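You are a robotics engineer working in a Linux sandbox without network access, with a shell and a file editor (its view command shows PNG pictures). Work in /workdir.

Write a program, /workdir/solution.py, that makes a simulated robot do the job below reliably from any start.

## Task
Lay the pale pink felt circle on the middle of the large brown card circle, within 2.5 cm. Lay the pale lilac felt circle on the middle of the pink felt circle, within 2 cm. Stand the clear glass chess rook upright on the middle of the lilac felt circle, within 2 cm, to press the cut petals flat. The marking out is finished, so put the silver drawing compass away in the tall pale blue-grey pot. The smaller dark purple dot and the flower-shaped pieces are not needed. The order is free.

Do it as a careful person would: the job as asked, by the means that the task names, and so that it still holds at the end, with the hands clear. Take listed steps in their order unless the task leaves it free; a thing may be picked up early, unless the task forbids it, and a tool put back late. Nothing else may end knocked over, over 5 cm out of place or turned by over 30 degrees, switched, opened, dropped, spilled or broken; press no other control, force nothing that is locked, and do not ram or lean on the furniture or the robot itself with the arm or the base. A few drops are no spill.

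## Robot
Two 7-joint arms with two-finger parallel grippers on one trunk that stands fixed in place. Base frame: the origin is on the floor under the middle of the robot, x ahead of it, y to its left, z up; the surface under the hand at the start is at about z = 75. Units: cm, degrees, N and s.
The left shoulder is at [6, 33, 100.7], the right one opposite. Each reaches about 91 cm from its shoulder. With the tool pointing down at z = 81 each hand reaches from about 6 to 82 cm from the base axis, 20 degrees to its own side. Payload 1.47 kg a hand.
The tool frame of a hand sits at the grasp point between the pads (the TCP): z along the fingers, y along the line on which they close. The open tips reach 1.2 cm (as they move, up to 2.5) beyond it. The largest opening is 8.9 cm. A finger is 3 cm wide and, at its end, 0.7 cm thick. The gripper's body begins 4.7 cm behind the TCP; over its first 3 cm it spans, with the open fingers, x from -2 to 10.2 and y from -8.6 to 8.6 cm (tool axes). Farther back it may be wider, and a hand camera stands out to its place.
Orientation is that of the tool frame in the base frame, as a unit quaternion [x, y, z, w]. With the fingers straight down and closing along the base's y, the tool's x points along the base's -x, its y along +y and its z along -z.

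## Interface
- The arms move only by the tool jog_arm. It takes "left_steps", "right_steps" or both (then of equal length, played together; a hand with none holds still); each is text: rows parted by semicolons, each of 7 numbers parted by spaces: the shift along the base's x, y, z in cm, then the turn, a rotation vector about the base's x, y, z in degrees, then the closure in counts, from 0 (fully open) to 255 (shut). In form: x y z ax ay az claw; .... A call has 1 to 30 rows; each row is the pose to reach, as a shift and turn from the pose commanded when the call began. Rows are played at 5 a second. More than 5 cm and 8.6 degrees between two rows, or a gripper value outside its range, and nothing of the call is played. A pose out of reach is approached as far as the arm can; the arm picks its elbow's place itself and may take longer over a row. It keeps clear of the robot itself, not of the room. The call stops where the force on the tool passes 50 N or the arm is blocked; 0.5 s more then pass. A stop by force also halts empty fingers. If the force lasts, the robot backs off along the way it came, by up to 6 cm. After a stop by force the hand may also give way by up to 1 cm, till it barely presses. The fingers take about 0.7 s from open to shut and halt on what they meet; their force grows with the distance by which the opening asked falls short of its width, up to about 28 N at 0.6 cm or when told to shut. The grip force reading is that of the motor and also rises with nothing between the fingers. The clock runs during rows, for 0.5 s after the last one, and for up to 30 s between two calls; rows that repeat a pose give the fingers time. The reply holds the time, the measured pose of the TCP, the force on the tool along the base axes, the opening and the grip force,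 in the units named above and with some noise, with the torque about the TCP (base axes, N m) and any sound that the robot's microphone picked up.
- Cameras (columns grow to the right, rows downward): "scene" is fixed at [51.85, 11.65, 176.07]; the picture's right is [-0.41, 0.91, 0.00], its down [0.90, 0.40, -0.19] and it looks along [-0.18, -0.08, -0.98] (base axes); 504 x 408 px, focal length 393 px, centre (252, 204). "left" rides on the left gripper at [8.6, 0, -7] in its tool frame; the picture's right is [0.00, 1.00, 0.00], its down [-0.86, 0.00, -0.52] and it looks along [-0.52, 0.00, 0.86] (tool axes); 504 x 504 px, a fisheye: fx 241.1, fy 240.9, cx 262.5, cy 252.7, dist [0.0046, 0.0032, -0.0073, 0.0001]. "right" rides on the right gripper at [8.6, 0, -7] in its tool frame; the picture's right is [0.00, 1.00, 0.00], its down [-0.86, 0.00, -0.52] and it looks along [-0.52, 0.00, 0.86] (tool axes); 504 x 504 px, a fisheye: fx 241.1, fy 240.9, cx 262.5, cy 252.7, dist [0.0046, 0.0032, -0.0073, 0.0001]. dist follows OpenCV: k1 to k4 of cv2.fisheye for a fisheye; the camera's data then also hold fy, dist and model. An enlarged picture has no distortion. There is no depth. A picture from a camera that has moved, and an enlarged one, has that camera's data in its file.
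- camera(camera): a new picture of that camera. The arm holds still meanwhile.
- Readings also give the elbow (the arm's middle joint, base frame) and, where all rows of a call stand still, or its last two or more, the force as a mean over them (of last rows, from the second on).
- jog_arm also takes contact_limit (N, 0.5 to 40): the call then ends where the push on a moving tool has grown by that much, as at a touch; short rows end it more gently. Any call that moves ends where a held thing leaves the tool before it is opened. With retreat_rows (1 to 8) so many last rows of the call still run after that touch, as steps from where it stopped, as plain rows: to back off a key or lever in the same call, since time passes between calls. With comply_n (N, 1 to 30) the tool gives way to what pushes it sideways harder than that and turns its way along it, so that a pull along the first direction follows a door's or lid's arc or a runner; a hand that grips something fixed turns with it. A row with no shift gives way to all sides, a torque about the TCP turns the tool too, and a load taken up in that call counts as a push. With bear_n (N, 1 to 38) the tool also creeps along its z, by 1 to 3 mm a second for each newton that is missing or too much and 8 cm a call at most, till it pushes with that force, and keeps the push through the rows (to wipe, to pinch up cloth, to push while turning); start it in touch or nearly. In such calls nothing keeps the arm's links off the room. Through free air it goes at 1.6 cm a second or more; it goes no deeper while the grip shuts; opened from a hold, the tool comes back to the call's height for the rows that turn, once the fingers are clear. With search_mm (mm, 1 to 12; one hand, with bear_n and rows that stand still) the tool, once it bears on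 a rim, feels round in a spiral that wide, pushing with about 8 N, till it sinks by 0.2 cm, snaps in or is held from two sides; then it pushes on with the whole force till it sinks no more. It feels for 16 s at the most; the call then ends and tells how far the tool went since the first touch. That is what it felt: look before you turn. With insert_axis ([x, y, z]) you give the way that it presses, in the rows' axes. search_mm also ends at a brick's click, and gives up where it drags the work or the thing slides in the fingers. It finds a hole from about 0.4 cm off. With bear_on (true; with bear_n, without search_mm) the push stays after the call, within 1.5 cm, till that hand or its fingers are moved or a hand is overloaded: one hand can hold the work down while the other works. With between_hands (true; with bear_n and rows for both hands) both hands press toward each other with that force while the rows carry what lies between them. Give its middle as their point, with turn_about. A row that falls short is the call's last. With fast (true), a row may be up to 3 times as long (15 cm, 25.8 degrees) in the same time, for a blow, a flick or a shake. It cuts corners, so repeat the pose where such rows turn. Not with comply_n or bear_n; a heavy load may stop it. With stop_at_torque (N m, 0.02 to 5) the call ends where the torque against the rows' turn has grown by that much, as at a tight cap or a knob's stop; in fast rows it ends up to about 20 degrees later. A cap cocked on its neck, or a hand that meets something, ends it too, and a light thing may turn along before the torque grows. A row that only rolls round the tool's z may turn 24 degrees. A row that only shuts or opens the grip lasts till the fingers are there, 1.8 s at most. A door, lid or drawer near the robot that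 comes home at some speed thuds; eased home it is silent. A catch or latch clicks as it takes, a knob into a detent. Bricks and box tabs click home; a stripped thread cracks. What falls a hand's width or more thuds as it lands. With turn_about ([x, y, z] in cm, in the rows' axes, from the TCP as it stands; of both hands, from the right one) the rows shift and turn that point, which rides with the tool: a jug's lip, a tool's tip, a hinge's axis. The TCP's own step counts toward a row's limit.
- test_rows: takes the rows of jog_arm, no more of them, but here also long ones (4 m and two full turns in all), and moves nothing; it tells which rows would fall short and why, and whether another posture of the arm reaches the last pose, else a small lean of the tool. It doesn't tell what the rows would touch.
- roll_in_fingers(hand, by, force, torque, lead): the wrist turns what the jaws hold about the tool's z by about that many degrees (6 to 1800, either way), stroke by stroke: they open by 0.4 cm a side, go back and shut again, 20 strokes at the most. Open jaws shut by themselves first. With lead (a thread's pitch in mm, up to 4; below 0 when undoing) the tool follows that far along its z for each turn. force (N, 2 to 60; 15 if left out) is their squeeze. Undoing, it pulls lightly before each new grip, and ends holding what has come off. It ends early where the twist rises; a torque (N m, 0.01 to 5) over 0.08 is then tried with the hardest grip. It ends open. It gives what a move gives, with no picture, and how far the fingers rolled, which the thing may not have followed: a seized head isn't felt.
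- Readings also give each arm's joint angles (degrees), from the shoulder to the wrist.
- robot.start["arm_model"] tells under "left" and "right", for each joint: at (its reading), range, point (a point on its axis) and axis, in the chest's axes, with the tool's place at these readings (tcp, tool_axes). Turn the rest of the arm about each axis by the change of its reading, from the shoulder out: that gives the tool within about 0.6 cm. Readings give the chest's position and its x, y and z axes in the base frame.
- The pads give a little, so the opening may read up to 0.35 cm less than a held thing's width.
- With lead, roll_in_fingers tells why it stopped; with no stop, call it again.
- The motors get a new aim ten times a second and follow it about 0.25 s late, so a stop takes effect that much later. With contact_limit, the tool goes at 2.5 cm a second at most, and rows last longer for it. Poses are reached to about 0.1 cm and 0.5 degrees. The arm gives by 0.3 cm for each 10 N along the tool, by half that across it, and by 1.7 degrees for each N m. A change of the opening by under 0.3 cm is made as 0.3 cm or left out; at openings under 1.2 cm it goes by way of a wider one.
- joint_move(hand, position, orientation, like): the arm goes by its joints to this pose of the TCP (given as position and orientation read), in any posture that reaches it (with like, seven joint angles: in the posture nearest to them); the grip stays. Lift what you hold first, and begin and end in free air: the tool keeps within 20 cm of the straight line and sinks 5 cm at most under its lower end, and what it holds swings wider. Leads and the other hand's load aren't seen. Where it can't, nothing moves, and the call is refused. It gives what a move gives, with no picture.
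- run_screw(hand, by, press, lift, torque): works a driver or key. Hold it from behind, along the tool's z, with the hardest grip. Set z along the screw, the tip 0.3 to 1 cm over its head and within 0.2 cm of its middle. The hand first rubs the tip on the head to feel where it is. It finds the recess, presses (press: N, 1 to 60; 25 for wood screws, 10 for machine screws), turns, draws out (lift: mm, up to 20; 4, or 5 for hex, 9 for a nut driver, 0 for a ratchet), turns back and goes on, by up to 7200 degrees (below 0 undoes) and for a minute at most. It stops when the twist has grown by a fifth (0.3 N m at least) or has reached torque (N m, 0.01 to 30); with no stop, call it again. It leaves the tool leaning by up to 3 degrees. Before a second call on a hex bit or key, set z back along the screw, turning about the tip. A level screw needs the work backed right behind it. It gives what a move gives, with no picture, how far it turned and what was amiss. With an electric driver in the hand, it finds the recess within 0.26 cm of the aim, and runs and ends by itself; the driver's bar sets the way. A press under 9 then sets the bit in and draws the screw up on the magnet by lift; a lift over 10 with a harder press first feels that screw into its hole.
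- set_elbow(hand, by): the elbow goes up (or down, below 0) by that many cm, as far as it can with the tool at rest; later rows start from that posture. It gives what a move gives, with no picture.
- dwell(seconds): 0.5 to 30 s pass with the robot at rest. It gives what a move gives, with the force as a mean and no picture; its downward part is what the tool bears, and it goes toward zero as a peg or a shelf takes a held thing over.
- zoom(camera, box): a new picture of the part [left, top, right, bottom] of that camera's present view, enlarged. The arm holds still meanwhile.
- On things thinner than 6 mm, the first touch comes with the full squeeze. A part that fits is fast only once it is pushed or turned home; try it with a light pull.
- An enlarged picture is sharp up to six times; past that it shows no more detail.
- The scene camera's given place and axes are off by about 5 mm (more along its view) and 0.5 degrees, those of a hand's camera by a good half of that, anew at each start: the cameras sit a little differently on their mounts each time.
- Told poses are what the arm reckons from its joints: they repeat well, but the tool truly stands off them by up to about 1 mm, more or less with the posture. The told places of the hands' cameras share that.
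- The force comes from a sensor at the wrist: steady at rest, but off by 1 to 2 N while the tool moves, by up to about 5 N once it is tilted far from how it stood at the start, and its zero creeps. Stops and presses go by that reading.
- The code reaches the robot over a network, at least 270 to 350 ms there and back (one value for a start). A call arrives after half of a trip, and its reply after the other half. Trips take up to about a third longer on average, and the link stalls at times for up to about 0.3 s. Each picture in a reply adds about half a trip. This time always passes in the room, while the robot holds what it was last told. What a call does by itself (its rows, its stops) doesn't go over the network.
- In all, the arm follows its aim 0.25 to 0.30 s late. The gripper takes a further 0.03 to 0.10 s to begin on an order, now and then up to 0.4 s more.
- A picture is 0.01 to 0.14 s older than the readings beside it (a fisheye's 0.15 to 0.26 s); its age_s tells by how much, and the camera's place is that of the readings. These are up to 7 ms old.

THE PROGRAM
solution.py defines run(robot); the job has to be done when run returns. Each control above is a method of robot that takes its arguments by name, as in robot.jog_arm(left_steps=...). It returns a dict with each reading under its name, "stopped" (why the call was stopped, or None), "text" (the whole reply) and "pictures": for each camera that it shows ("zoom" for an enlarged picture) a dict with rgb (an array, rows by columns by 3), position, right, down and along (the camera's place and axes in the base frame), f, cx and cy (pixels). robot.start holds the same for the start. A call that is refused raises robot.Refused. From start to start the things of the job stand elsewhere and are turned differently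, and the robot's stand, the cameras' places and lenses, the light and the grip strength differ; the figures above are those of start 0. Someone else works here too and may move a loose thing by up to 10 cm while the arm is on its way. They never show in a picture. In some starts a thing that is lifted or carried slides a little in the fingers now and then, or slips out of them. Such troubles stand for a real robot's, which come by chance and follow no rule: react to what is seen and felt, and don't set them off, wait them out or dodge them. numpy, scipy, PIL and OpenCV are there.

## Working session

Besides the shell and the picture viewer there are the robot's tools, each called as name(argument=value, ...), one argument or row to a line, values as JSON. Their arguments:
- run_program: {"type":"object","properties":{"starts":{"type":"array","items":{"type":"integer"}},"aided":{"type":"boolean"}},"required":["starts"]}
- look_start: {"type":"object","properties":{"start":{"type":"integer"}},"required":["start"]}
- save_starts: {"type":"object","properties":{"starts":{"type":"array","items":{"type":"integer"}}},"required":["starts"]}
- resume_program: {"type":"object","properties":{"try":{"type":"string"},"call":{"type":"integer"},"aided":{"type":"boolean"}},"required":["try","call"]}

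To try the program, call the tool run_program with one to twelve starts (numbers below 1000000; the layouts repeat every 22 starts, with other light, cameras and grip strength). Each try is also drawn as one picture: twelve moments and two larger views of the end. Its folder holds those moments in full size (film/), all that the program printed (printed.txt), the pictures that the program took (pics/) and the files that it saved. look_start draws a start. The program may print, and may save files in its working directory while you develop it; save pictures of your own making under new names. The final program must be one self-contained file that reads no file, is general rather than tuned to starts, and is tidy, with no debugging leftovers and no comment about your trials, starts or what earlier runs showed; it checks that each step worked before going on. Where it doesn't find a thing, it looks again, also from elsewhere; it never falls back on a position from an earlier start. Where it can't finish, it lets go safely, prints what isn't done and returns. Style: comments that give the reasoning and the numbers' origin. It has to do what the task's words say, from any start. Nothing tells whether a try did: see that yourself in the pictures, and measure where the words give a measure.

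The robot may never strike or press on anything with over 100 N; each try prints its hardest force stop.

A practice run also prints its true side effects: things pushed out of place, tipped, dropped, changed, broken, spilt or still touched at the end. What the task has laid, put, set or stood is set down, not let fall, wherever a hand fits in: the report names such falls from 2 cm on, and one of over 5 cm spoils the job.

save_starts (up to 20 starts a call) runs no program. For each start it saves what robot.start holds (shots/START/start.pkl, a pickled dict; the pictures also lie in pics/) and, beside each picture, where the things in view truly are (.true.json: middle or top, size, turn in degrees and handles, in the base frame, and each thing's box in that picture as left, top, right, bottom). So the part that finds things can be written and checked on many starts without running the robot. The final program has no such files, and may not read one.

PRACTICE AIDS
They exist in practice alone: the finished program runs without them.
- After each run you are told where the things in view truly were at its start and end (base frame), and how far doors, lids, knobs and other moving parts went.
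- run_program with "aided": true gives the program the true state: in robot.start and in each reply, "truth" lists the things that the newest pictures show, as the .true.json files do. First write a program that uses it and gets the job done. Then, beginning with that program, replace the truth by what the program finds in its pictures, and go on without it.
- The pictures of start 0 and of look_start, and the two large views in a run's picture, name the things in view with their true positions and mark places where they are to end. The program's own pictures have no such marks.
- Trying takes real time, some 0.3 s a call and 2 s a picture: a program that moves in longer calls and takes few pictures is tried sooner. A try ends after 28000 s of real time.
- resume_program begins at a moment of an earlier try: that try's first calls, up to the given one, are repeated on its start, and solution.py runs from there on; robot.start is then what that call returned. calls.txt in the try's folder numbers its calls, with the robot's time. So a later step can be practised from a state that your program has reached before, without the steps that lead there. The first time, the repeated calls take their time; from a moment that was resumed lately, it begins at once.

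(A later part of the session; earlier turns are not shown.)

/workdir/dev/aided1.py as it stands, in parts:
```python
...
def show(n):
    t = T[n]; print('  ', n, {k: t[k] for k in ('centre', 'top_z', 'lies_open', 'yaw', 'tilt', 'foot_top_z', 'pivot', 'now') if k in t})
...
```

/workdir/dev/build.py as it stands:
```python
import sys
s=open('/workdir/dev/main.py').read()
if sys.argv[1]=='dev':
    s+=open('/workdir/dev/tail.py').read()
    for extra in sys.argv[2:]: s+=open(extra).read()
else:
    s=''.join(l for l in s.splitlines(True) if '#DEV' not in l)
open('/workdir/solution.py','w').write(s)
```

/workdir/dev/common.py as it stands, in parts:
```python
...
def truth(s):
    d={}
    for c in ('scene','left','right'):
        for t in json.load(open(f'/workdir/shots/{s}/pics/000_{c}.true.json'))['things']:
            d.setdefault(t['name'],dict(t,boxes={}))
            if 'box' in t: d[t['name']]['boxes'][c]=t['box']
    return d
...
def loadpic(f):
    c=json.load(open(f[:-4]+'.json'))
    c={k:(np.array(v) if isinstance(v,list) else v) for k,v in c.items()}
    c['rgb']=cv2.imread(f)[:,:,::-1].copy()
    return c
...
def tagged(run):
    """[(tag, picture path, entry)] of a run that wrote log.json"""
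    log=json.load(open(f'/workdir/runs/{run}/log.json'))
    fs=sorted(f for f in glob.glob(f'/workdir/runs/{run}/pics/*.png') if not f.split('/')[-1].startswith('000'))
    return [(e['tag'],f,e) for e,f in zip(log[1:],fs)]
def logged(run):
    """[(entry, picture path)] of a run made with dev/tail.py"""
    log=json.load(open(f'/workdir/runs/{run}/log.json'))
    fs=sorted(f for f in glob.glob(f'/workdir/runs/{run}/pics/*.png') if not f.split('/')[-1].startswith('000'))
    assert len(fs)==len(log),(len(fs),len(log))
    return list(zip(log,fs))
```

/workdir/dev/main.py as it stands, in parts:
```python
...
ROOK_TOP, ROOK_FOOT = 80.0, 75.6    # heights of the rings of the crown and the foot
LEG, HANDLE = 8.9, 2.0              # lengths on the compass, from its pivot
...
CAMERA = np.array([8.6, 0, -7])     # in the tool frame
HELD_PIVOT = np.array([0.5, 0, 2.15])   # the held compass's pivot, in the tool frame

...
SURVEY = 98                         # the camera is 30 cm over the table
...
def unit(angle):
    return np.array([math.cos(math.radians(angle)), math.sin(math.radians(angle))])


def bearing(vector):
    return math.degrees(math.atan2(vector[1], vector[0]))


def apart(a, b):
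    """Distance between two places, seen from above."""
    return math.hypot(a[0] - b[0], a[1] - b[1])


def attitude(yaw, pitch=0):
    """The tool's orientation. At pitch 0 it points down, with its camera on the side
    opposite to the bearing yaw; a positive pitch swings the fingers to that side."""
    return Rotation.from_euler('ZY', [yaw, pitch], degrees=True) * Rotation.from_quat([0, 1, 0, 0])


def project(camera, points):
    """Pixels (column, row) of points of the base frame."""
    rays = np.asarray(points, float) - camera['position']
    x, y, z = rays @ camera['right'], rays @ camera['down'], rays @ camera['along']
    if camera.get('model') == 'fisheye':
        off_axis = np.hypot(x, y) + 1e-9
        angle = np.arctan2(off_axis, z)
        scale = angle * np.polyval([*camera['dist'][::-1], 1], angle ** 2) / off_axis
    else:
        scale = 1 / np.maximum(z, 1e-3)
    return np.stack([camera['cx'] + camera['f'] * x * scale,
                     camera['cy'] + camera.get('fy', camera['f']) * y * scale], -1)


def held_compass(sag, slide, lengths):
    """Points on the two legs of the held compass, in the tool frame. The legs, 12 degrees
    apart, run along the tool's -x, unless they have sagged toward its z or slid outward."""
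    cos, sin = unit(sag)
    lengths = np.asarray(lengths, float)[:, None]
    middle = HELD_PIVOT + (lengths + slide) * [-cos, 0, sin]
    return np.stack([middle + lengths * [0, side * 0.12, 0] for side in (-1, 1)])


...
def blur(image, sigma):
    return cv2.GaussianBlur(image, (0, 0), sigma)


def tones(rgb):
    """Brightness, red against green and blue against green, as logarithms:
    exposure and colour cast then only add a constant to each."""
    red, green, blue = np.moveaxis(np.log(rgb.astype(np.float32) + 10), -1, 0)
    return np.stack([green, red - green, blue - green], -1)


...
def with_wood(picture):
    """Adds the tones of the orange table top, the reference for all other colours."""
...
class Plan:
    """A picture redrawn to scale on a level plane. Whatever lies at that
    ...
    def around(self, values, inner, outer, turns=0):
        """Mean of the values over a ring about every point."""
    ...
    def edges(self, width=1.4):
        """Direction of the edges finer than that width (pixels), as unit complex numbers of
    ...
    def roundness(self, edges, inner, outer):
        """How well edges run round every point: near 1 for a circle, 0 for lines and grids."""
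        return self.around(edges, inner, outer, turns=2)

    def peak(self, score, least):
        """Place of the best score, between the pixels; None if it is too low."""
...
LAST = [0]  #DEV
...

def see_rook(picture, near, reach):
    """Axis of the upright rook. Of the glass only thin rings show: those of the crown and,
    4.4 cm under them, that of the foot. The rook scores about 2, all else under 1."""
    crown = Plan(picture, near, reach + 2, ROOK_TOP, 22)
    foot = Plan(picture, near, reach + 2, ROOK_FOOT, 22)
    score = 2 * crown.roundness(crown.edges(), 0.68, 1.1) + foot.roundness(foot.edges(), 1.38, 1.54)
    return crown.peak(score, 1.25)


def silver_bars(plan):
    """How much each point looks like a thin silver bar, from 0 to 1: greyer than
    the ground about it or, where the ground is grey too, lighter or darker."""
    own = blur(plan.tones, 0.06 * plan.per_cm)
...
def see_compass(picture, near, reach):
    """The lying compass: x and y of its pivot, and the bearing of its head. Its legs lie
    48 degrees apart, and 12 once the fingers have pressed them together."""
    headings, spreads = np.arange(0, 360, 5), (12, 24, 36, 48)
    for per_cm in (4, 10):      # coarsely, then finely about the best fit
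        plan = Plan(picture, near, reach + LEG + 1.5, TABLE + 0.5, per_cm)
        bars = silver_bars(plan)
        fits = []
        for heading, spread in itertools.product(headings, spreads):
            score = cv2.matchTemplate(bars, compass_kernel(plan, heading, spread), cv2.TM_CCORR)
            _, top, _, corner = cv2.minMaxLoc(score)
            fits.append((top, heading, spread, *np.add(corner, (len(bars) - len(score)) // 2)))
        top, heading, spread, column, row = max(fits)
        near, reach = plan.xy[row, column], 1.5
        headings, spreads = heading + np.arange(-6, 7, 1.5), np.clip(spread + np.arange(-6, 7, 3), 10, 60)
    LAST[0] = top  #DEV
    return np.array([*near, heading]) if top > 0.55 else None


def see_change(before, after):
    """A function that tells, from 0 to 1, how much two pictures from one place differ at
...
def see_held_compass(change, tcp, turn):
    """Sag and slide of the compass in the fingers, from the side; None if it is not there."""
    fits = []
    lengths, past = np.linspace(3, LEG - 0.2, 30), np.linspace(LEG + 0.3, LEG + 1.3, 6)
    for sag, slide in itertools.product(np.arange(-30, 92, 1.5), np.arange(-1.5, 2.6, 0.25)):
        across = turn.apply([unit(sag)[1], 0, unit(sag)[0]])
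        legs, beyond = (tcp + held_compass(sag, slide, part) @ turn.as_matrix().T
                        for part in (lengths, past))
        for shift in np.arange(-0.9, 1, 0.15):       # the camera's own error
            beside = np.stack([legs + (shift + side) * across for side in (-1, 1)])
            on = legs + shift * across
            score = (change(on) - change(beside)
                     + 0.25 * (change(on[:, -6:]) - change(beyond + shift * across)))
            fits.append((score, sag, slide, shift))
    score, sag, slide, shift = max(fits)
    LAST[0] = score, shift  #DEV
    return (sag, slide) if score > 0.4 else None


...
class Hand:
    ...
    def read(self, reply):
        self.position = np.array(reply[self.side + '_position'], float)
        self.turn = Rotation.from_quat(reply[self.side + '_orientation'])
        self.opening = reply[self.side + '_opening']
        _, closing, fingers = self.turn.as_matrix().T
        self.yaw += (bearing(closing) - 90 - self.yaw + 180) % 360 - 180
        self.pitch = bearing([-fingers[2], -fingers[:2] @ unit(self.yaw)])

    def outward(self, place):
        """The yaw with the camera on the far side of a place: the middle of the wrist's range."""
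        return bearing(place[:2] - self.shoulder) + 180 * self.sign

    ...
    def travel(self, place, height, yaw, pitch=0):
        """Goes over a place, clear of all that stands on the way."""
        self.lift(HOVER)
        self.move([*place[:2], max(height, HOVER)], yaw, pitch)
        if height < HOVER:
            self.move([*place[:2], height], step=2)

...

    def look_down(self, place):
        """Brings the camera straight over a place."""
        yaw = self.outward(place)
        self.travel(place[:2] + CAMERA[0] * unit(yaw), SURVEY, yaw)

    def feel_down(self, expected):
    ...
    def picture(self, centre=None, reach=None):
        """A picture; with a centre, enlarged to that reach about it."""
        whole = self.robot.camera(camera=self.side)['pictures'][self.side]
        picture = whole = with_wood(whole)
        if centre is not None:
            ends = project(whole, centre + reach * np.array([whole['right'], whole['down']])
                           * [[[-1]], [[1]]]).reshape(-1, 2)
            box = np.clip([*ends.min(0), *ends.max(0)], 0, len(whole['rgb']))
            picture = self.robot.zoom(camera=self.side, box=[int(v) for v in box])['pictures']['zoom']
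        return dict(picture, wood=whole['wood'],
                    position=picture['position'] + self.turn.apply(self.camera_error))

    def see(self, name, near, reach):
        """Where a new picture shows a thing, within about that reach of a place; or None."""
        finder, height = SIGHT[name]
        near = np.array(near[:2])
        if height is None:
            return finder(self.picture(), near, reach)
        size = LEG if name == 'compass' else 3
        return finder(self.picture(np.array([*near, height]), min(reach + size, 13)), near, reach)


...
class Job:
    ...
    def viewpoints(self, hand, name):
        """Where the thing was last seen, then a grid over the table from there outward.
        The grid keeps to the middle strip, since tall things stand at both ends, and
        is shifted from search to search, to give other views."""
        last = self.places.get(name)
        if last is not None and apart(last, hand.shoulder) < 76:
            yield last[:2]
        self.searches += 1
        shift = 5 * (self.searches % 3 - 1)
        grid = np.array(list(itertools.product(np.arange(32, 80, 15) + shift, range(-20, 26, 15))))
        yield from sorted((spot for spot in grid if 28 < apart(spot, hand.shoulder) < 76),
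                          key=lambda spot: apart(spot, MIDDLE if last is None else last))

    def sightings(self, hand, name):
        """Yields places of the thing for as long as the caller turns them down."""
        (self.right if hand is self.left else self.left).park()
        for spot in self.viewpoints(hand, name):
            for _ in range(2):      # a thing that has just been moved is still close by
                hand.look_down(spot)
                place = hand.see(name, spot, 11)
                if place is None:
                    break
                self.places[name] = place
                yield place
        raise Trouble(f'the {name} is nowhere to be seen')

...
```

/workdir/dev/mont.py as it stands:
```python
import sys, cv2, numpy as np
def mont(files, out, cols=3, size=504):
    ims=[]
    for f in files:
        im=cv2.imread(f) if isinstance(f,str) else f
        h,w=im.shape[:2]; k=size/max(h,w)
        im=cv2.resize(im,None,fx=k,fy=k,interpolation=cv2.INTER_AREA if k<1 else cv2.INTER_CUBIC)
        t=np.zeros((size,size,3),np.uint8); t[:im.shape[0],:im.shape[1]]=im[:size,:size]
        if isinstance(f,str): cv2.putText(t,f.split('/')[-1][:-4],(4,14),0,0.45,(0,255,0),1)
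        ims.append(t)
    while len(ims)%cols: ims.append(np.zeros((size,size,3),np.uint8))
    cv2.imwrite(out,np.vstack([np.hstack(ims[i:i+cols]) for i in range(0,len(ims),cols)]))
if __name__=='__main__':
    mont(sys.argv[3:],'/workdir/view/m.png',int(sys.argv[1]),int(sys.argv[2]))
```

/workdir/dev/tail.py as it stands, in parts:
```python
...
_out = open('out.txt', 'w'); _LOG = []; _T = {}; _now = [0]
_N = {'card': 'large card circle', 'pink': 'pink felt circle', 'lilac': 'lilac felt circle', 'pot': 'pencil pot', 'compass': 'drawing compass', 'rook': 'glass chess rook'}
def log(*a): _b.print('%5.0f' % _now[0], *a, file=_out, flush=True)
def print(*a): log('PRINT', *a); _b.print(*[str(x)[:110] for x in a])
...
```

```bash
cd /workdir/dev; cat > t6.py <<'EOF'
import sys, numpy as np, cv2
import main as M
from common import *
def parts(pic, near, reach):
    crown = M.Plan(pic, near, reach + 2, M.ROOK_TOP, 22)
    foot = M.Plan(pic, near, reach + 2, M.ROOK_FOOT, 22)
    c=crown.roundness(crown.edges(), 0.68, 1.1); f=foot.roundness(foot.edges(), 1.38, 1.54)
    return crown,foot,c,f
for run in ('012_start2','012_start14'):
    for e,f in logged(run):
        if e['tag']!='see_rook': continue
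        p=M.with_wood(loadpic(f))
        crown,foot,c,ff=parts(p,np.array(e['near']),e['reach'])
        t=e['truth'].get('glass chess rook')
        s=2*c+ff
        b=np.unravel_index(s.argmax(),s.shape)
        tt=None if t is None else np.array(t['centre'][:2])
        print(run,e['n'],e['reach'],p['rgb'].shape,'f %.0f'%p['f'],'best',crown.xy[b].round(1),'s %.2f c %.2f f %.2f'%(s[b],c[b],ff[b]),'true',None if t is None else tt.round(1), 'cam',p['position'].round(0))
EOF
python3 t6.py
```

```text
012_start2 130 11 (504, 504, 3) f 360 best [ 37.6 -14.1] s 0.67 c 0.31 f 0.06 true [31.  10.5] cam [ 47.  -5. 105.]
012_start2 133 11 (504, 504, 3) f 356 best [49.3 18.6] s 0.74 c 0.23 f 0.28 true [31.  10.5] cam [ 47.  10. 105.]
012_start2 136 11 (504, 504, 3) f 360 best [ 36.4 -16.2] s 0.86 c 0.31 f 0.24 true [31.  10.5] cam [ 32.  -5. 105.]
012_start2 139 11 (504, 504, 3) f 357 best [64.1 -1.6] s 1.91 c 0.84 f 0.22 true [31.  10.5] cam [ 62.  -5. 105.]
012_start2 143 3 (504, 504, 3) f 883 best [67.6 -0.7] s 1.71 c 0.89 f -0.07 true [31.  10.5] cam [72.  2. 98.]
012_start2 146 3 (504, 504, 3) f 648 best [68.7 -0.2] s 1.45 c 0.75 f -0.04 true [31.  10.5] cam [75.  3. 92.]
012_start2 150 11 (504, 504, 3) f 359 best [64.1 -1.6] s 1.88 c 0.83 f 0.23 true [31.  10.5] cam [ 62.  -5. 105.]
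012_start2 154 3 (504, 504, 3) f 876 best [67.6 -0.6] s 1.70 c 0.89 f -0.08 true [31.  10.5] cam [72.  2. 98.]
012_start2 157 3 (504, 504, 3) f 643 best [68.4 -0.1] s 1.46 c 0.76 f -0.05 true [31.  10.5] cam [73.  3. 91.]
012_start2 161 11 (504, 504, 3) f 354 best [31.  10.7] s 1.35 c 0.45 f 0.44 true [31.  10.5] cam [ 32.  10. 105.]
012_start2 165 3 (504, 504, 3) f 884 best [30.9 10.5] s 1.86 c 0.72 f 0.42 true [31.  10.5] cam [36. 18. 98.]
012_start2 168 3 (504, 504, 3) f 638 best [30.9 10.6] s 1.65 c 0.63 f 0.38 true [31.  10.5] cam [36. 18. 91.]
012_start14 134 11 (504, 504, 3) f 359 best [56. -8.] s 0.78 c 0.23 f 0.32 true [61.2  9.2] cam [ 47.  -5. 105.]
012_start14 137 11 (504, 504, 3) f 357 best [45.6 21.8] s 0.62 c 0.26 f 0.10 true [61.2  9.2] cam [ 47.  10. 105.]
012_start14 140 11 (504, 504, 3) f 362 best [ 36.5 -13.6] s 0.52 c 0.24 f 0.04 true [61.2  9.2] cam [ 32.  -5. 105.]
012_start14 143 11 (504, 504, 3) f 356 best [56.8 -7.7] s 0.70 c 0.20 f 0.30 true [61.2  9.2] cam [ 62.  -5. 105.]
012_start14 146 11 (504, 504, 3) f 361 best [36.5 -2.2] s 0.62 c 0.27 f 0.09 true [61.2  9.2] cam [ 32.  10. 105.]
012_start14 149 11 (504, 504, 3) f 356 best [61.4  9.2] s 1.64 c 0.61 f 0.42 true [61.2  9.2] cam [ 62.  10. 105.]
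012_start14 153 3 (504, 504, 3) f 915 best [61.5  9.3] s 1.92 c 0.78 f 0.36 true [61.2  9.2] cam [68. 14. 99.]
012_start14 156 3 (504, 504, 3) f 637 best [61.2  9.2] s 1.87 c 0.74 f 0.39 true [61.2  9.2] cam [68. 14. 91.]
```

```bash
cd /workdir/dev; cat t5.py | head -70; for r in 010_start3 011_start7; do python3 -c "
from common import *
import collections
print(collections.Counter(t for t,f,e in tagged('$r')))
print([ (k,type(v).__name__) for k,v in tagged('$r')[0][2].items()])
"; done
```

```text
import sys,time; sys.path.insert(0,'dev')
from common import *; import vision as V
RUNS=['010_start3','010_start8','010_start20']+[f'011_start{s}' for s in (1,7,9,14,17)]
data=[]
for s in range(22):
    T=truth(s); st=start(s)
    for c in ('scene','left','right'): data.append((f's{s}','st_'+c,st['pictures'][c],T,{k for k,v in T.items() if c in v['boxes']}))
for run in RUNS:
    for t,f,e in tagged(run):
        if t in('survey','scene','park','felt_hover','felt_over','felt_patted','pot_full','pot','pot_after','side','compass_tile_full','compass_hover_full','compass_hover','compass_tile','rook_set_full'): data.append((run,t,loadpic(f),e['truth'],set(e['truth'])))
what=sys.argv[1]
name={'card':'large card circle','pink':'pink felt circle','lilac':'lilac felt circle','pot':'pencil pot','compass':'drawing compass'}[what]
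fn={'card':V.see_card,'pot':V.see_pot,'compass':V.see_compass}.get(what) or (lambda p,n,r:V.see_felt(p,n,r,what))
res={}
for run,t,pic,T,vis in data:
    if what=='compass' and t not in('st_scene','st_right','survey','scene','compass_tile_full','compass_hover_full','compass_hover','compass_tile','felt_patted'): continue
    if what in('card','pink','lilac') and t in('pot','pot_after','side','compass_hover','compass_tile'): continue
    if what=='pot' and t in('compass_hover','compass_tile'): continue
    t0=time.time(); r=fn(pic,(50,0),32 if what!='compass' else 22); sc=V.LAST[0]
    c=np.array(T[name]['centre'][:2]) if name in vis else None
    if what=='compass' and c is not None:
        c=c+3.5*V.unit(T[name]['yaw'])
        if T[name]['centre'][2]>77: c=None
    k='none' if r is None and c is None else 'miss' if r is None else 'FALSE' if c is None or V.apart(r,c)>2 else 'ok'
    res.setdefault(t,{}).setdefault(k,[]).append((round(float(sc),2),run[-7:],) + ((round(V.apart(r,c),1),) if k=='ok' else (np.round(r).tolist(),) if k=='FALSE' else ()))
    if what=='compass' and k=='ok' and t=='compass_hover': print(np.round(r[:2]-c,2),round((r[2]-T[name]['yaw'])%360,1),r[3])
print('time',round(time.time()-t0,2))
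for t,d in res.items():
    o=d.get('ok',[]); n=d.get('none',[])
    print(t,'ok',len(o),sorted(x[0] for x in o)[:4],'err',max([x[2] for x in o]+[0]),'| none',max([x[0] for x in n]+[0]),'| miss',[x[0] for x in d.get('miss',[])][:12],'| FALSE',d.get('FALSE',[])[:6])
Counter({'survey': 2, 'rook_tile_full': 2, 'rook_tile': 2, 'side_full': 2, 'side': 2, 'felt_hover': 2, 'felt_low': 2, 'felt_held': 2, 'felt_over': 2, 'felt_laid': 2, 'felt_patted': 2, 'park': 1, 'scene': 1, 'rook_near_full': 1, 'rook_near': 1, 'compass_tile_full': 1, 'compass_tile': 1, 'pot_full': 1, 'pot': 1, 'compass_hover_full': 1, 'compass_hover': 1, 'compass_low': 1, 'compass_held': 1, 'over_pot': 1, 'pot_after_full': 1, 'pot_after': 1, 'rook_hover_full': 1, 'rook_hover': 1, 'rook_low': 1, 'rook_held': 1, 'rook_over': 1, 'rook_set_full': 1, 'rook_set': 1})
[('tag', 'str'), ('truth', 'dict'), ('r', 'dict')]
Counter({'survey': 2, 'rook_tile_full': 2, 'rook_tile': 2, 'felt_hover': 2, 'felt_low': 2, 'felt_held': 2, 'felt_over': 2, 'felt_laid': 2, 'felt_patted': 2, 'park': 1, 'scene': 1, 'rook_near_full': 1, 'rook_near': 1, 'compass_tile_full': 1, 'compass_tile': 1, 'pot_full': 1, 'pot': 1, 'compass_hover_full': 1, 'compass_hover': 1, 'compass_low': 1, 'compass_held': 1, 'over_pot': 1, 'side_full': 1, 'side': 1, 'side_in_full': 1, 'side_in': 1, 'pot_after_full': 1, 'pot_after': 1, 'rook_hover_full': 1, 'rook_hover': 1, 'rook_mid_full': 1, 'rook_mid': 1, 'rook_low': 1, 'rook_held': 1, 'rook_over': 1, 'rook_set_full': 1, 'rook_set': 1})
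[('tag', 'str'), ('truth', 'dict'), ('r', 'dict')]
```

```bash
cd /workdir/dev; cat > t6.py <<'EOF'
import sys, numpy as np, cv2
import main as M
from common import *
from mont import mont
RUNS=['010_start3','010_start8','010_start20']+[f'011_start{s}' for s in (1,7,9,14,17)]
data=[]
for run in RUNS:
    for t,f,e in tagged(run):
        if t in ('rook_tile','rook_near','rook_hover','rook_mid','rook_set'):
            p=loadpic(f); w=M.with_wood(loadpic(prev))['wood']
            c=p['position']+p['along']*(77.5-p['position'][2])/p['along'][2]
            data.append((run,t,dict(p,wood=w),c[:2],11 if t=='rook_tile' else 3,e['truth']))
        prev=f
for run in ('012_start2','012_start14'):
    for e,f in logged(run):
        if e['tag']=='see_rook': data.append((run,str(e['n']),dict(loadpic(f),wood=M.with_wood(loadpic(prev))['wood']),np.array(e['near']),e['reach'],e['truth']))
        prev=f
ims=[]
for run,t,p,near,reach,T in data:
    crown = M.Plan(p, near, reach + 2, M.ROOK_TOP, 22)
    foot = M.Plan(p, near, reach + 2, M.ROOK_FOOT, 22)
    c=crown.roundness(crown.edges(), 0.68, 1.1); ff=foot.roundness(foot.edges(), 1.38, 1.54)
    s=np.sqrt(c.clip(0)*ff.clip(0))
    b=np.unravel_index(s.argmax(),s.shape)
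    r=T.get('glass chess rook'); d=99 if r is None else M.apart(crown.xy[b],r['centre'])
    sm=M.blur(crown.tones,1); det=np.linalg.norm(sm-M.blur(sm,3),axis=-1)
    st=crown.around(det,0.68,1.1)[b]
    print(run[4:],t,'f %.0f'%p['f'],'TRUE ' if d<1 else 'false','s %.2f c %.2f f %.2f strength %.3f'%(s[b],c[b],ff[b],st), '' if d<1 else crown.xy[b].round(0))
    if d>=1 and s[b]>0.3 or (d<1 and s[b]<0.52):
        u,v=M.project(p,[*crown.xy[b],78]).astype(int); h=int(p['f']*0.13)
        im=cv2.copyMakeBorder(p['rgb'][:,:,::-1],h,h,h,h,0)[v:v+2*h,u:u+2*h].copy(); im=cv2.resize(im,(200,200),interpolation=cv2.INTER_CUBIC)
        cv2.putText(im,'%s %.2f'%('T' if d<1 else 'F',s[b]),(3,14),0,0.5,(0,255,0),1); ims.append(im)
mont(ims,'/workdir/view/m.png',6,200)
EOF
python3 t6.py
```

```text
start3 rook_tile f 627 false s 0.27 c 0.26 f 0.28 strength 0.075 [40.  2.]
start3 rook_tile f 626 false s 0.20 c 0.25 f 0.16 strength 0.090 [40.  2.]
start3 rook_near f 1043 false s 0.00 c 0.00 f 0.00 strength 0.000 [43. -1.]
start3 rook_hover f 1410 TRUE  s 0.62 c 0.76 f 0.51 strength 0.060 
start3 rook_set f 1044 false s 0.26 c 0.24 f 0.28 strength 0.035 [38. -8.]
start8 rook_tile f 637 TRUE  s 0.40 c 0.44 f 0.37 strength 0.024 
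start8 rook_tile f 629 false s 0.13 c 0.12 f 0.15 strength 0.037 [52.  2.]
start8 rook_near f 986 false s 0.00 c 0.00 f 0.00 strength 0.000 [51. -9.]
start8 rook_hover f 1410 TRUE  s 0.62 c 0.75 f 0.52 strength 0.087 
start8 rook_set f 1169 TRUE  s 0.66 c 0.77 f 0.56 strength 0.097 
start20 rook_tile f 623 false s 0.11 c 0.11 f 0.11 strength 0.018 [48.  6.]
start20 rook_tile f 623 false s 0.17 c 0.16 f 0.18 strength 0.035 [35. -1.]
start20 rook_near f 922 false s 0.00 c 0.00 f 0.00 strength 0.000 [41. -7.]
start20 rook_hover f 1406 TRUE  s 0.53 c 0.66 f 0.42 strength 0.073 
start20 rook_set f 1020 false s 0.22 c 0.22 f 0.22 strength 0.033 [ 57. -16.]
start1 rook_tile f 638 false s 0.20 c 0.19 f 0.21 strength 0.027 [56. 18.]
start1 rook_tile f 623 TRUE  s 0.31 c 0.34 f 0.28 strength 0.022 
start1 rook_near f 986 false s 0.00 c 0.00 f 0.00 strength 0.000 [44.  2.]
start1 rook_hover f 1410 TRUE  s 0.58 c 0.68 f 0.49 strength 0.064 
start1 rook_mid f 1341 TRUE  s 0.48 c 0.52 f 0.45 strength 0.079 
start1 rook_set f 1166 TRUE  s 0.69 c 0.83 f 0.58 strength 0.081 
start7 rook_tile f 626 TRUE  s 0.52 c 0.73 f 0.37 strength 0.059 
start7 rook_tile f 623 false s 0.11 c 0.11 f 0.11 strength 0.036 [30.  1.]
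start7 rook_near f 986 false s 0.00 c 0.00 f 0.00 strength 0.000 [ 35. -18.]
start7 rook_hover f 1408 TRUE  s 0.54 c 0.73 f 0.40 strength 0.077 
start7 rook_mid f 1337 TRUE  s 0.51 c 0.64 f 0.41 strength 0.104 
start7 rook_set f 1166 TRUE  s 0.63 c 0.77 f 0.51 strength 0.093 
start9 rook_tile f 623 TRUE  s 0.34 c 0.51 f 0.23 strength 0.041 
start9 rook_tile f 621 TRUE  s 0.68 c 0.70 f 0.66 strength 0.042 
start9 rook_near f 1076 false s 0.00 c 0.00 f 0.00 strength 0.000 [50.  9.]
start9 rook_hover f 1408 TRUE  s 0.53 c 0.64 f 0.44 strength 0.067 
start9 rook_mid f 1341 TRUE  s 0.48 c 0.52 f 0.44 strength 0.079 
start9 rook_set f 1178 TRUE  s 0.70 c 0.80 f 0.61 strength 0.100 
start14 rook_tile f 537 TRUE  s 0.16 c 0.24 f 0.11 strength 0.027 
start14 rook_tile f 644 TRUE  s 0.17 c 0.26 f 0.11 strength 0.027 
start14 rook_near f 1030 false s 0.00 c 0.00 f 0.00 strength 0.000 [64. -4.]
start14 rook_hover f 1406 TRUE  s 0.61 c 0.77 f 0.49 strength 0.090 
start14 rook_mid f 1337 false s 0.14 c 0.14 f 0.15 strength 0.029 [62.  9.]
start14 rook_hover f 1473 TRUE  s 0.51 c 0.66 f 0.39 strength 0.083 
start14 rook_mid f 1814 TRUE  s 0.52 c 0.65 f 0.42 strength 0.086 
start14 rook_hover f 1438 TRUE  s 0.54 c 0.67 f 0.44 strength 0.083 
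start14 rook_mid f 1786 TRUE  s 0.53 c 0.64 f 0.44 strength 0.085 
start14 rook_set f 1024 false s 0.25 c 0.25 f 0.25 strength 0.040 [68. -5.]
start17 rook_tile f 619 false s 0.08 c 0.16 f 0.04 strength 0.032 [32. 10.]
start17 rook_tile f 619 false s 0.09 c 0.10 f 0.09 strength 0.018 [39. 11.]
start17 rook_near f 1000 false s 0.00 c 0.00 f 0.00 strength 0.000 [31.  6.]
start17 rook_hover f 1406 TRUE  s 0.55 c 0.68 f 0.45 strength 0.079 
start17 rook_mid f 1337 TRUE  s 0.45 c 0.51 f 0.39 strength 0.093 
start17 rook_set f 1163 TRUE  s 0.62 c 0.75 f 0.51 strength 0.093 
start2 130 f 360 false s 0.23 c 0.22 f 0.24 strength 0.050 [50. -5.]
start2 133 f 356 false s 0.26 c 0.22 f 0.30 strength 0.038 [49. 19.]
start2 136 f 360 false s 0.28 c 0.29 f 0.27 strength 0.049 [ 36. -16.]
start2 139 f 357 false s 0.46 c 0.75 f 0.29 strength 0.097 [64. -2.]
start2 143 f 883 false s 0.37 c 0.49 f 0.28 strength 0.103 [67. -2.]
start2 146 f 648 false s 0.24 c 0.34 f 0.17 strength 0.083 [67. -1.]
start2 150 f 359 false s 0.45 c 0.77 f 0.26 strength 0.099 [64. -2.]
start2 154 f 876 false s 0.38 c 0.53 f 0.28 strength 0.102 [67. -2.]
start2 157 f 643 false s 0.29 c 0.35 f 0.24 strength 0.069 [67. -2.]
start2 161 f 354 TRUE  s 0.45 c 0.45 f 0.44 strength 0.040 
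start2 165 f 884 TRUE  s 0.55 c 0.71 f 0.43 strength 0.060 
start2 168 f 638 TRUE  s 0.49 c 0.63 f 0.38 strength 0.088 
start14 134 f 359 false s 0.27 c 0.23 f 0.32 strength 0.038 [56. -8.]
start14 137 f 357 false s 0.19 c 0.15 f 0.23 strength 0.052 [45.  9.]
start14 140 f 362 false s 0.13 c 0.13 f 0.12 strength 0.063 [ 38. -17.]
start14 143 f 356 false s 0.24 c 0.20 f 0.30 strength 0.031 [57. -8.]
start14 146 f 361 false s 0.16 c 0.26 f 0.10 strength 0.169 [36. -2.]
start14 149 f 356 TRUE  s 0.51 c 0.61 f 0.42 strength 0.051 
start14 153 f 915 TRUE  s 0.53 c 0.78 f 0.36 strength 0.093 
start14 156 f 637 TRUE  s 0.54 c 0.74 f 0.39 strength 0.115 
```

View /workdir/view/m.png

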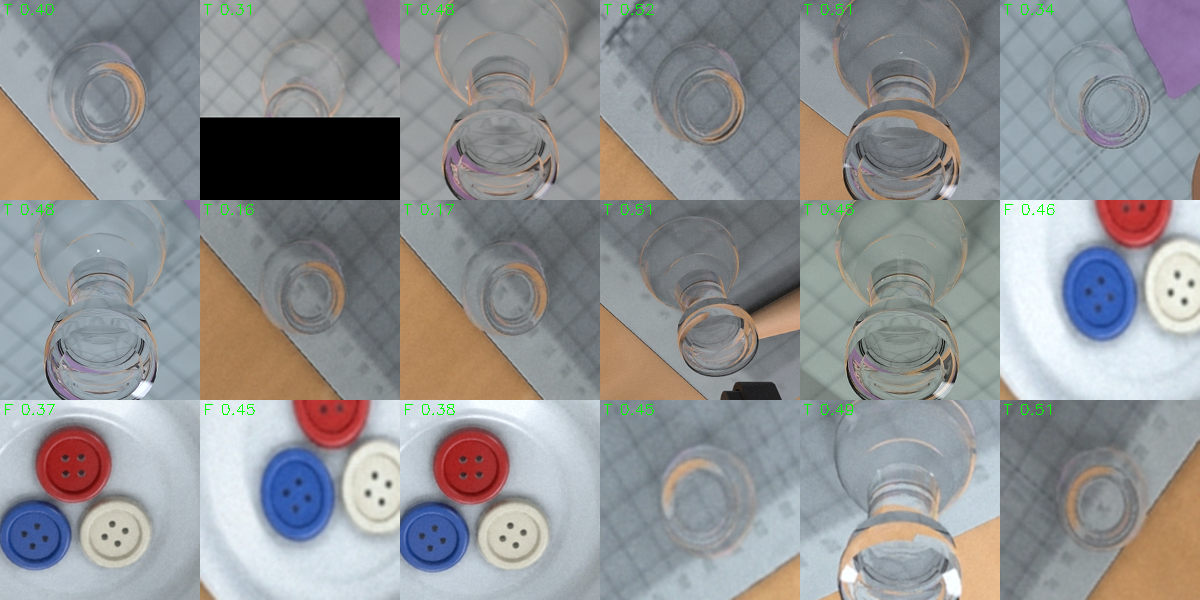

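```bash
cd /workdir/dev; cat > t6.py <<'EOF'
import sys, numpy as np, cv2
import main as M
from common import *
from mont import mont
RUNS=['010_start3','010_start8','010_start20']+[f'011_start{s}' for s in (1,7,9,14,17)]
data=[]
for run in RUNS:
    for t,f,e in tagged(run):
        if t in ('rook_tile','rook_near','rook_hover','rook_mid','rook_set'):
            p=loadpic(f); w=M.with_wood(loadpic(prev))['wood']
            ray=p['along']+(252-p['cx'])/p['f']*p['right']+(252-p['cy'])/p['f']*p['down']
            c=p['position']+ray*(77.5-p['position'][2])/ray[2]
            data.append((run,t,dict(p,wood=w),c[:2],11 if t=='rook_tile' else 3,e['truth']))
        prev=f
for run in ('012_start2','012_start14'):
    for e,f in logged(run):
        if e['tag']=='see_rook': data.append((run,str(e['n']),dict(loadpic(f),wood=M.with_wood(loadpic(prev))['wood']),np.array(e['near']),e['reach'],e['truth']))
        prev=f
TT=[];FF=[]
for run,t,p,near,reach,T in data:
    crown = M.Plan(p, near, reach + 2, M.ROOK_TOP, 22)
    foot = M.Plan(p, near, reach + 2, M.ROOK_FOOT, 22)
    c=crown.roundness(crown.edges(), 0.68, 1.1); ff=foot.roundness(foot.edges(), 1.38, 1.54)
    s=np.sqrt(c.clip(0)*ff.clip(0))
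    step=np.linalg.norm([crown.around(crown.tones[...,k],-1,0.6)-crown.around(crown.tones[...,k],1.3,1.7) for k in range(3)],axis=0)
    r=T.get('glass chess rook')
    for i in range(3):
        b=np.unravel_index(s.argmax(),s.shape)
        d=99 if r is None else M.apart(crown.xy[b],r['centre'])
        row=(round(s[b],2),run[4:],t,'c %.2f f %.2f step %.2f'%(c[b],ff[b],step[b]))
        (TT if d<1 else FF).append(row)
        s[np.linalg.norm(crown.xy-crown.xy[b],axis=-1)<1.5]=0
print('true'); [print(*x) for x in sorted(TT)[:10]]
print('max step',sorted(float(x[3].split()[-1]) for x in TT)[-8:])
print('false'); [print(*x) for x in sorted(FF)[::-1][:18]]
EOF
python3 t6.py; cd ..; python3 - <<'EOF'
import sys; sys.path.insert(0,'dev')
from common import *
T=truth(0)
for k,v in T.items(): print(k,{a:b for a,b in v.items() if a in('centre','size','top_z','yaw')})
EOF
```

```text
true
0.32 start1 rook_tile c 0.35 f 0.29 step 0.03
0.45 start17 rook_mid c 0.53 f 0.39 step 0.17
0.45 start2 161 c 0.45 f 0.44 step 0.02
0.48 start1 rook_mid c 0.51 f 0.45 step 0.13
0.48 start9 rook_mid c 0.51 f 0.44 step 0.07
0.49 start2 168 c 0.63 f 0.38 step 0.13
0.51 start14 149 c 0.61 f 0.42 step 0.17
0.51 start7 rook_mid c 0.63 f 0.42 step 0.24
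0.52 start14 rook_mid c 0.66 f 0.41 step 0.12
0.52 start20 rook_hover c 0.65 f 0.41 step 0.01
max step [0.19, 0.19, 0.2, 0.23, 0.23, 0.23, 0.24, 0.28]
false
0.46 start2 139 c 0.75 f 0.29 step 1.07
0.45 start2 150 c 0.77 f 0.26 step 1.08
0.42 start2 139 c 0.65 f 0.27 step 0.35
0.39 start2 150 c 0.65 f 0.23 step 0.34
0.38 start2 154 c 0.53 f 0.28 step 0.42
0.37 start2 143 c 0.49 f 0.28 step 0.42
0.34 start8 rook_set c 0.15 f 0.81 step 0.20
0.34 start2 154 c 0.57 f 0.20 step 0.87
0.33 start8 rook_hover c 0.19 f 0.58 step 0.17
0.33 start2 143 c 0.57 f 0.19 step 0.88
0.3 start14 153 c 0.16 f 0.57 step 0.16
0.29 start2 157 c 0.35 f 0.24 step 0.25
0.28 start9 rook_tile c 0.26 f 0.31 step 0.17
0.28 start7 rook_hover c 0.12 f 0.69 step 0.14
0.28 start2 150 c 0.41 f 0.20 step 1.55
0.28 start2 136 c 0.29 f 0.27 step 0.56
0.27 start3 rook_tile c 0.26 f 0.28 step 0.13
0.27 start2 165 c 0.11 f 0.64 step 0.10
pink felt circle {'centre': [35.0, -12.5, 75.1], 'top_z': 75.1}
large card circle {'centre': [54.0, -11.0, 75.0], 'top_z': 75.0}
lilac felt circle {'centre': [35.0, -19.5, 75.1], 'top_z': 75.1}
glass chess rook {'centre': [31.6, 9.1, 77.8], 'size': [2.9, 2.8, 4.9], 'yaw': -78.0}
drawing compass {'centre': [29.3, -6.6, 75.4], 'size': [10.5, 2.5, 0.9], 'yaw': 3.0}
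pencil pot {'centre': [57.9, 21.5, 79.8], 'size': [6.8, 6.8, 9.0], 'yaw': 170.0}
small white felt dot {'centre': [41.5, -13.5, 75.1], 'top_z': 75.1}
light felt leaf {'centre': [41.5, -22.0, 75.1], 'top_z': 75.1}
dark felt leaf {'centre': [46.2, -26.6, 75.1], 'top_z': 75.1}
compass leg {'centre': [30.6, -10.0, 75.3]}
coral felt flower {'centre': [33.8, -26.8, 75.1], 'top_z': 75.1}
glue gun switch {'centre': [35.0, -43.0, 87.6]}
glue gun trigger {'centre': [35.0, -41.2, 82.1]}
small purple felt dot {'centre': [27.0, -26.0, 75.1], 'top_z': 75.1}
cordless glue gun {'centre': [35.0, -40.9, 81.1], 'size': [12.3, 4.2, 12.2], 'yaw': -90.0}
pink felt flower {'centre': [28.0, -32.0, 75.1], 'top_z': 75.1}
```

```bash
cd /workdir/dev; python3 - <<'EOF'
s=open('main.py').read()
def rep(a,b,n=1):
    global s
    assert s.count(a)==n,(a,s.count(a))
    s=s.replace(a,b)
rep('''    """Axis of the upright rook. Of the glass only thin rings show: those of the crown and,
    4.4 cm under them, that of the foot. The rook scores about 2, all else under 1."""
    crown = Plan(picture, near, reach + 2, ROOK_TOP, 22)
    foot = Plan(picture, near, reach + 2, ROOK_FOOT, 22)
    score = 2 * crown.roundness(crown.edges(), 0.68, 1.1) + foot.roundness(foot.edges(), 1.38, 1.54)
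    return crown.peak(score, 1.25)
''','''    """Axis of the upright rook. Of the glass only thin rings show: those of the crown and,
    4.4 cm under them, that of the foot. Together they score 0.45 to 0.7. A button is
    as round as the crown, but the ground does not show through it."""
    crown = Plan(picture, near, reach + 2, ROOK_TOP, 22)
    foot = Plan(picture, near, reach + 2, ROOK_FOOT, 22)
    rings = (crown.roundness(crown.edges(), 0.68, 1.1).clip(0)
             * foot.roundness(foot.edges(), 1.38, 1.54).clip(0)) ** 0.5
    opaque = np.linalg.norm([crown.around(tone, -1, 0.6) - crown.around(tone, 1.3, 1.7)
                             for tone in np.moveaxis(crown.tones, -1, 0)], axis=0)
    return crown.peak(rings - 0.5 * (opaque - 0.2).clip(0), 0.36)
''')
rep("The legs, 12 degrees\n    apart,","The legs, 16 degrees\n    apart,")
rep("side * 0.12, 0]","side * 0.14, 0]")
rep("48 degrees apart, and 12 once","48 degrees apart, and 16 once")
rep("(12, 24, 36, 48)","(16, 26, 37, 48)")
rep('''    lengths, past = np.linspace(3, LEG - 0.2, 30), np.linspace(LEG + 0.3, LEG + 1.3, 6)
''','''    # The last 0.9 cm, needle and lead, are too thin to show.
    lengths, past = np.linspace(3, LEG - 1.1, 30), np.linspace(LEG - 0.6, LEG + 0.4, 6)
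''')
rep('''            ends = project(whole, centre + reach * np.array([whole['right'], whole['down']])
                           * [[[-1]], [[1]]]).reshape(-1, 2)
            box = np.clip([*ends.min(0), *ends.max(0)], 0, len(whole['rgb']))
''','''            pixel = project(whole, centre)
            half = whole['f'] * math.atan(reach / np.linalg.norm(centre - whole['position']))
            box = np.clip([*(pixel - half), *(pixel + half)], 0, len(whole['rgb']))
''')
rep('''        size = LEG if name == 'compass' else 3
        return finder(self.picture(np.array([*near, height]), min(reach + size, 13)), near, reach)
''','''        size = LEG if name == 'compass' else 2.5
        return finder(self.picture(np.array([*near, height]), reach + size), near, reach)
''')
rep('''    def look_down(self, place):
        """Brings the camera straight over a place."""
        yaw = self.outward(place)
        self.travel(place[:2] + CAMERA[0] * unit(yaw), SURVEY, yaw)
''','''    def look_down(self, place, beyond=0):
        """Brings the camera straight over a place, or beyond it as far as the arm reaches."""
        yaw = self.outward(place)
        beyond = min(beyond, max(CAMERA_REACH - apart(place, self.shoulder), 0))
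        self.travel(place[:2] + (CAMERA[0] - beyond) * unit(yaw), SURVEY, yaw)
''')
rep('''HELD_PIVOT = np.array''','''CAMERA_REACH = 76                   # from the shoulder, with the hand upright
HELD_PIVOT = np.array''')
rep("apart(last, hand.shoulder) < 76","apart(last, hand.shoulder) < CAMERA_REACH")
rep("28 < apart(spot, hand.shoulder) < 76),","28 < apart(spot, hand.shoulder) < CAMERA_REACH),")
rep('''                hand.look_down(spot)
                place = hand.see(name, spot, 11)
''','''                # Glass is seen best along the camera's axis, where enlarging gains the most.
                hand.look_down(spot, 8 if name == 'rook' else 0)
                place = hand.see(name, spot, 10)
''')
open('main.py','w').write(s)
EOF
cat > t7.py <<'EOF'
import sys, numpy as np, cv2
import main as M
from common import *
from scipy.spatial.transform import Rotation as R
for run in sys.argv[1:]:
    L=logged(run)
    for i,(e,f) in enumerate(L):
        if e['tag'] in('see_held_compass','deepest_fit'):
            a=loadpic(L[i-2][1]); b=loadpic(f)
            ch=M.see_change(a,b)
            r=e['r']; tcp=np.array(r['left_position']); turn=R.from_quat(r['left_orientation'])
            print(run,M.see_held_compass(ch,tcp,turn),M.LAST[0], e['truth'].get('drawing compass'))
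EOF
python3 t7.py 012_start2 012_start14; python3 - <<'EOF'
from common import *
import collections
seen=collections.defaultdict(list)
for s in range(22):
    T=truth(s); c=np.array(T['large card circle']['centre'][:2]) if 'large card circle' in T else None
    for k,v in T.items():
        if c is not None and 'size' in v: seen[k].append((*(np.array(v['centre'][:2])-c),v['centre'][2]+v['size'][2]/2,*v['size'][:2]))
for k,v in seen.items(): v=np.array(v); print(k,len(v),v.min(0).round(0),v.max(0).round(0))
EOF
```

```text
glass chess rook 22 [-24.  15.  80.   3.   3.] [-8. 27. 80.  3.  3.]
drawing compass 22 [-28.  -7.  76.  10.   2.] [-1. 10. 76. 10.  2.]
pencil pot 22 [ 4. 32. 84.  7.  7.] [10. 40. 84.  7.  7.]
cordless glue gun 9 [-19. -30.  87.  12.   4.] [-19. -30.  87.  12.   4.]
cutting mat 12 [-9. 37. 75. 46. 33.] [-9. 37. 75. 46. 33.]
short pencil 6 [-4. 40. 76.  7.  1.] [-4. 40. 76.  7.  1.]
wooden stuffing stick 4 [ 4. 21. 76. 12.  2.] [ 4. 21. 76. 12.  2.]Traceback (most recent call last):
  File "/workdir/dev/t7.py", line 11, in <module>
    r=e['r']; tcp=np.array(r['left_position']); turn=R.from_quat(r['left_orientation'])
                           ~^^^^^^^^^^^^^^^^^
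KeyError: 'left_position'
```

```bash
cd /workdir/dev; cat > t7.py <<'EOF'
import sys, re, numpy as np, cv2
import main as M
from common import *
for run in sys.argv[1:]:
    L=logged(run); lines=open(f'/workdir/runs/{run}/out.txt').read().split('\n')
    for i,(e,f) in enumerate(L):
        if e['tag'] in('see_held_compass','deepest_fit'):
            a=loadpic(L[i-2][1]); b=loadpic(f)
            ch=M.see_change(a,b)
            l=[x for x in lines if '#%d l'%(e['n']-2) in x][0]
            tcp=np.array(re.search(r'\[(.*?)\]',l).group(1).split(),float)
            turn=M.attitude(M.bearing(tcp[:2]-[6,33])+180,65)
            t=e['truth'].get('drawing compass')
            print(run,M.see_held_compass(ch,tcp,turn),M.LAST[0], turn.inv().apply(np.array(t['centre'])-tcp).round(2),t.get('tilt'))
EOF
python3 t7.py 012_start2 012_start14; head -c 1500 ../runs/012_start2/calls.txt; grep -n -i "machine\|lamp" -r ../shots/*/pics/*.true.json -l | wc -l
```

```text
012_start2 (np.float64(-3.0), np.float64(-0.25)) (np.float32(0.87533873), np.float64(0.45000000000000007)) [-3.18 -1.3   2.18] 66
012_start14 (np.float64(4.5), np.float64(-0.25)) (np.float32(0.77565455), np.float64(-0.1499999999999999)) [-2.73 -0.96  2.2 ] 66
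1 5.1 s jog_arm
2 7.0 s jog_arm
3 12.2 s jog_arm
4 14.0 s jog_arm
5 14.3 s camera
6 18.5 s jog_arm
7 18.9 s camera
8 22.6 s jog_arm
9 22.9 s camera
10 28.4 s jog_arm
11 29.6 s jog_arm
12 30.0 s camera
13 31.4 s jog_arm
14 36.4 s jog_arm
15 40.3 s jog_arm
16 40.6 s camera
17 45.0 s jog_arm
18 45.4 s camera
19 50.8 s jog_arm
20 52.0 s jog_arm
21 52.4 s camera
22 55.6 s jog_arm
23 56.0 s camera
24 56.5 s camera
25 57.0 s zoom
26 59.8 s jog_arm
27 60.1 s camera
28 60.7 s zoom
29 63.4 s jog_arm
30 68.2 s jog_arm
31 68.5 s camera
32 69.0 s zoom
33 71.6 s jog_arm
34 71.9 s camera
35 72.4 s zoom
36 76.3 s jog_arm
37 79.5 s jog_arm
38 80.6 s jog_arm
39 89.0 s jog_arm
40 90.5 s jog_arm
41 92.3 s jog_arm
42 96.1 s jog_arm
43 96.4 s camera
44 98.4 s jog_arm
45 102.3 s jog_arm
46 102.6 s camera
47 103.1 s zoom
48 106.1 s jog_arm
49 106.5 s camera
50 107.0 s zoom
51 113.0 s jog_arm
52 118.1 s jog_arm
53 120.7 s jog_arm
54 123.2 s jog_arm
55 127.0 s jog_arm
56 130.0 s jog_arm
57 131.0 s jog_arm
58 131.4 s camera
59 131.9 s camera
60 132.4 s zoom
61 134.8 s jog_arm
62 138.2 s jog_arm
63 138.6 s camera
64 139.1 s camera
65 139.7 s camera
66 142.4 s jog_arm
67 142.8 s camera
68 144.8 s jog_arm
69 146.2 s jog_arm
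70 146.6 s camera
71 148.4 s jog_arm
72 148.7 s camera
73 152.0 s jog_arm
74 154.7 s jog_arm
75 156.1 s jog_arm
76 159.7 s jog_arm
77 161.4 s jog_arm
78 163.3 s jog_arm
79 163.7 s camera
80 165.7 s jog_arm
81 167.5 s jog_arm
82 170.6 s jog_arm
83 172.0 s jog_arm
84 179.5 s jog_arm
85 10
```

```bash
cd /workdir; python3 dev/build.py dev; python3 -c "import ast;ast.parse(open('solution.py').read())"; cat > dev/brief.py <<'EOF'
import sys,re,glob
for d in sorted(sum((glob.glob('/workdir/runs/'+a+'*') for a in sys.argv[1:]),[])):
    try: L=open(d+'/out.txt').read().split('\n')
    except FileNotFoundError: print(d,'no out'); continue
    sc={}; 
    print('==',d.split('/')[-1])
    for l in L:
        m=re.search(r'SEE (\w+) pic (\d+) (None|\[.*?\]) score (\S+) err (None|\[.*?\]) true (.*)',l)
        if m:
            n,pic,p,s,e,t=m.groups()
            big=e!='None' and max(abs(float(v)) for v in e[1:-1].split())>1.0
            sc.setdefault(n,[]).append(('-' if p=='None' else '!' if big else '')+s.replace('0.','.'))
            if big: print('  BIG',l.strip()[:130])
        elif 'PRINT' in l or 'END' in l: print(' ',l.strip().replace("'",'').replace(' ','',0)[:330])
        elif 'FN' in l: print(' ',re.sub(r'np.float\d+|\{.*','',re.sub(r'(\.\d\d)\d+',r'\1',l.strip()))[:100])
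        elif 'out of reach' in l or 'sound' in l.lower() or 'heard' in l.lower() or 'blocked' in l: print('  NOTE',l.strip()[:30],l.strip()[-130:])
    print('  ',' | '.join(k+' '+' '.join(v) for k,v in sc.items()))
EOF
python3 dev/brief.py 012
```

```text
== 012_start14
  0 FN pot_is_filled False 0.0 
  0 FN see_held_compass ((0.0), (-0.75)) ((0.73), (0.15)) 
  0 FN deepest_fit (69, (-0.60), (85.59)) ((0.73), (0.15)) 
  0 FN pot_is_filled True 0.15 
  319 PRINT Done: the stack is built, and the compass is in the pot.
  319 END {card: [[68.8, -6.1, 75.0], 75.0, 1.0], pink: [[68.6, -6.3, 75.3], 75.7, 1.0], lilac: [[68.4, -6.2, 75.5], 76.0, 1.0], pot: [[73.7, 28.6, 79.9], 1], compass: [[75.3, 29.5, 80.9], 72], rook: [[68.3, -6.1, 77.9], 1]}
   pink .92 .92 .93 .92 .93 .93 .91 -.00 .93 .92 .91 .98 .96 -.12 -.24 | pot .89 .79 .81 | compass .80 .74 .74 | card .88 .92 .71 .88 .88 .87 | lilac -.00 -.00 .84 .86 .85 .88 .90 .76 | rook -.78 -.60 -.52 -.70 -.61 1.64 1.92 1.89 2.39
== 012_start2
  0 FN pot_is_filled False 0.0 
  0 FN see_held_compass ((1.5), (-0.75)) ((0.87), (-0.29)) 
  0 FN deepest_fit (69, (-0.60), (85.59)) ((0.87), (-0.29)) 
  0 FN pot_is_filled True 0.17 
  BIG 0 SEE rook pic 139 [64.19 -1.81] score 1.91 err [ 33.19 -12.31] true [31.  10.5]
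  BIG 0 SEE rook pic 143 [67.69 -0.88] score 1.70 err [ 36.69 -11.38] true [31.  10.5]
  BIG 0 SEE rook pic 146 [68.78 -0.45] score 1.46 err [ 37.78 -10.95] true [31.  10.5]
  BIG 0 SEE rook pic 150 [64.22 -1.82] score 1.89 err [ 33.22 -12.32] true [31.  10.5]
  BIG 0 SEE rook pic 154 [65.75 -0.9 ] score 1.69 err [ 34.75 -11.4 ] true [31.  10.5]
  BIG 0 SEE rook pic 157 [68.53 -0.35] score 1.47 err [ 37.53 -10.85] true [31.  10.5]
  334 PRINT Done: the stack is built, and the compass is in the pot.
  334 END {card: [[48.7, -6.3, 75.0], 75.0, 1.0], pink: [[48.6, -6.4, 75.3], 75.6, 1.0], lilac: [[48.8, -6.4, 75.5], 76.0, 1.0], pot: [[59.0, 26.0, 79.7], 3], compass: [[60.8, 26.6, 80.6], 69], rook: [[49.0, -6.3, 77.9], 0]}
   pink .96 .98 .98 .91 .89 .89 -.00 .96 .97 .99 1.00 1.00 -.09 -.23 | pot .84 .73 .78 | compass .79 .74 .66 | card .88 .68 .87 .87 .88 | lilac -.00 -.00 .87 .91 .94 .91 .97 .76 | rook -.67 -.74 -.85 !1.91 !1.70 !1.46 !1.89 !1.69 !1.47 1.34 1.86 1.65 2.37
```

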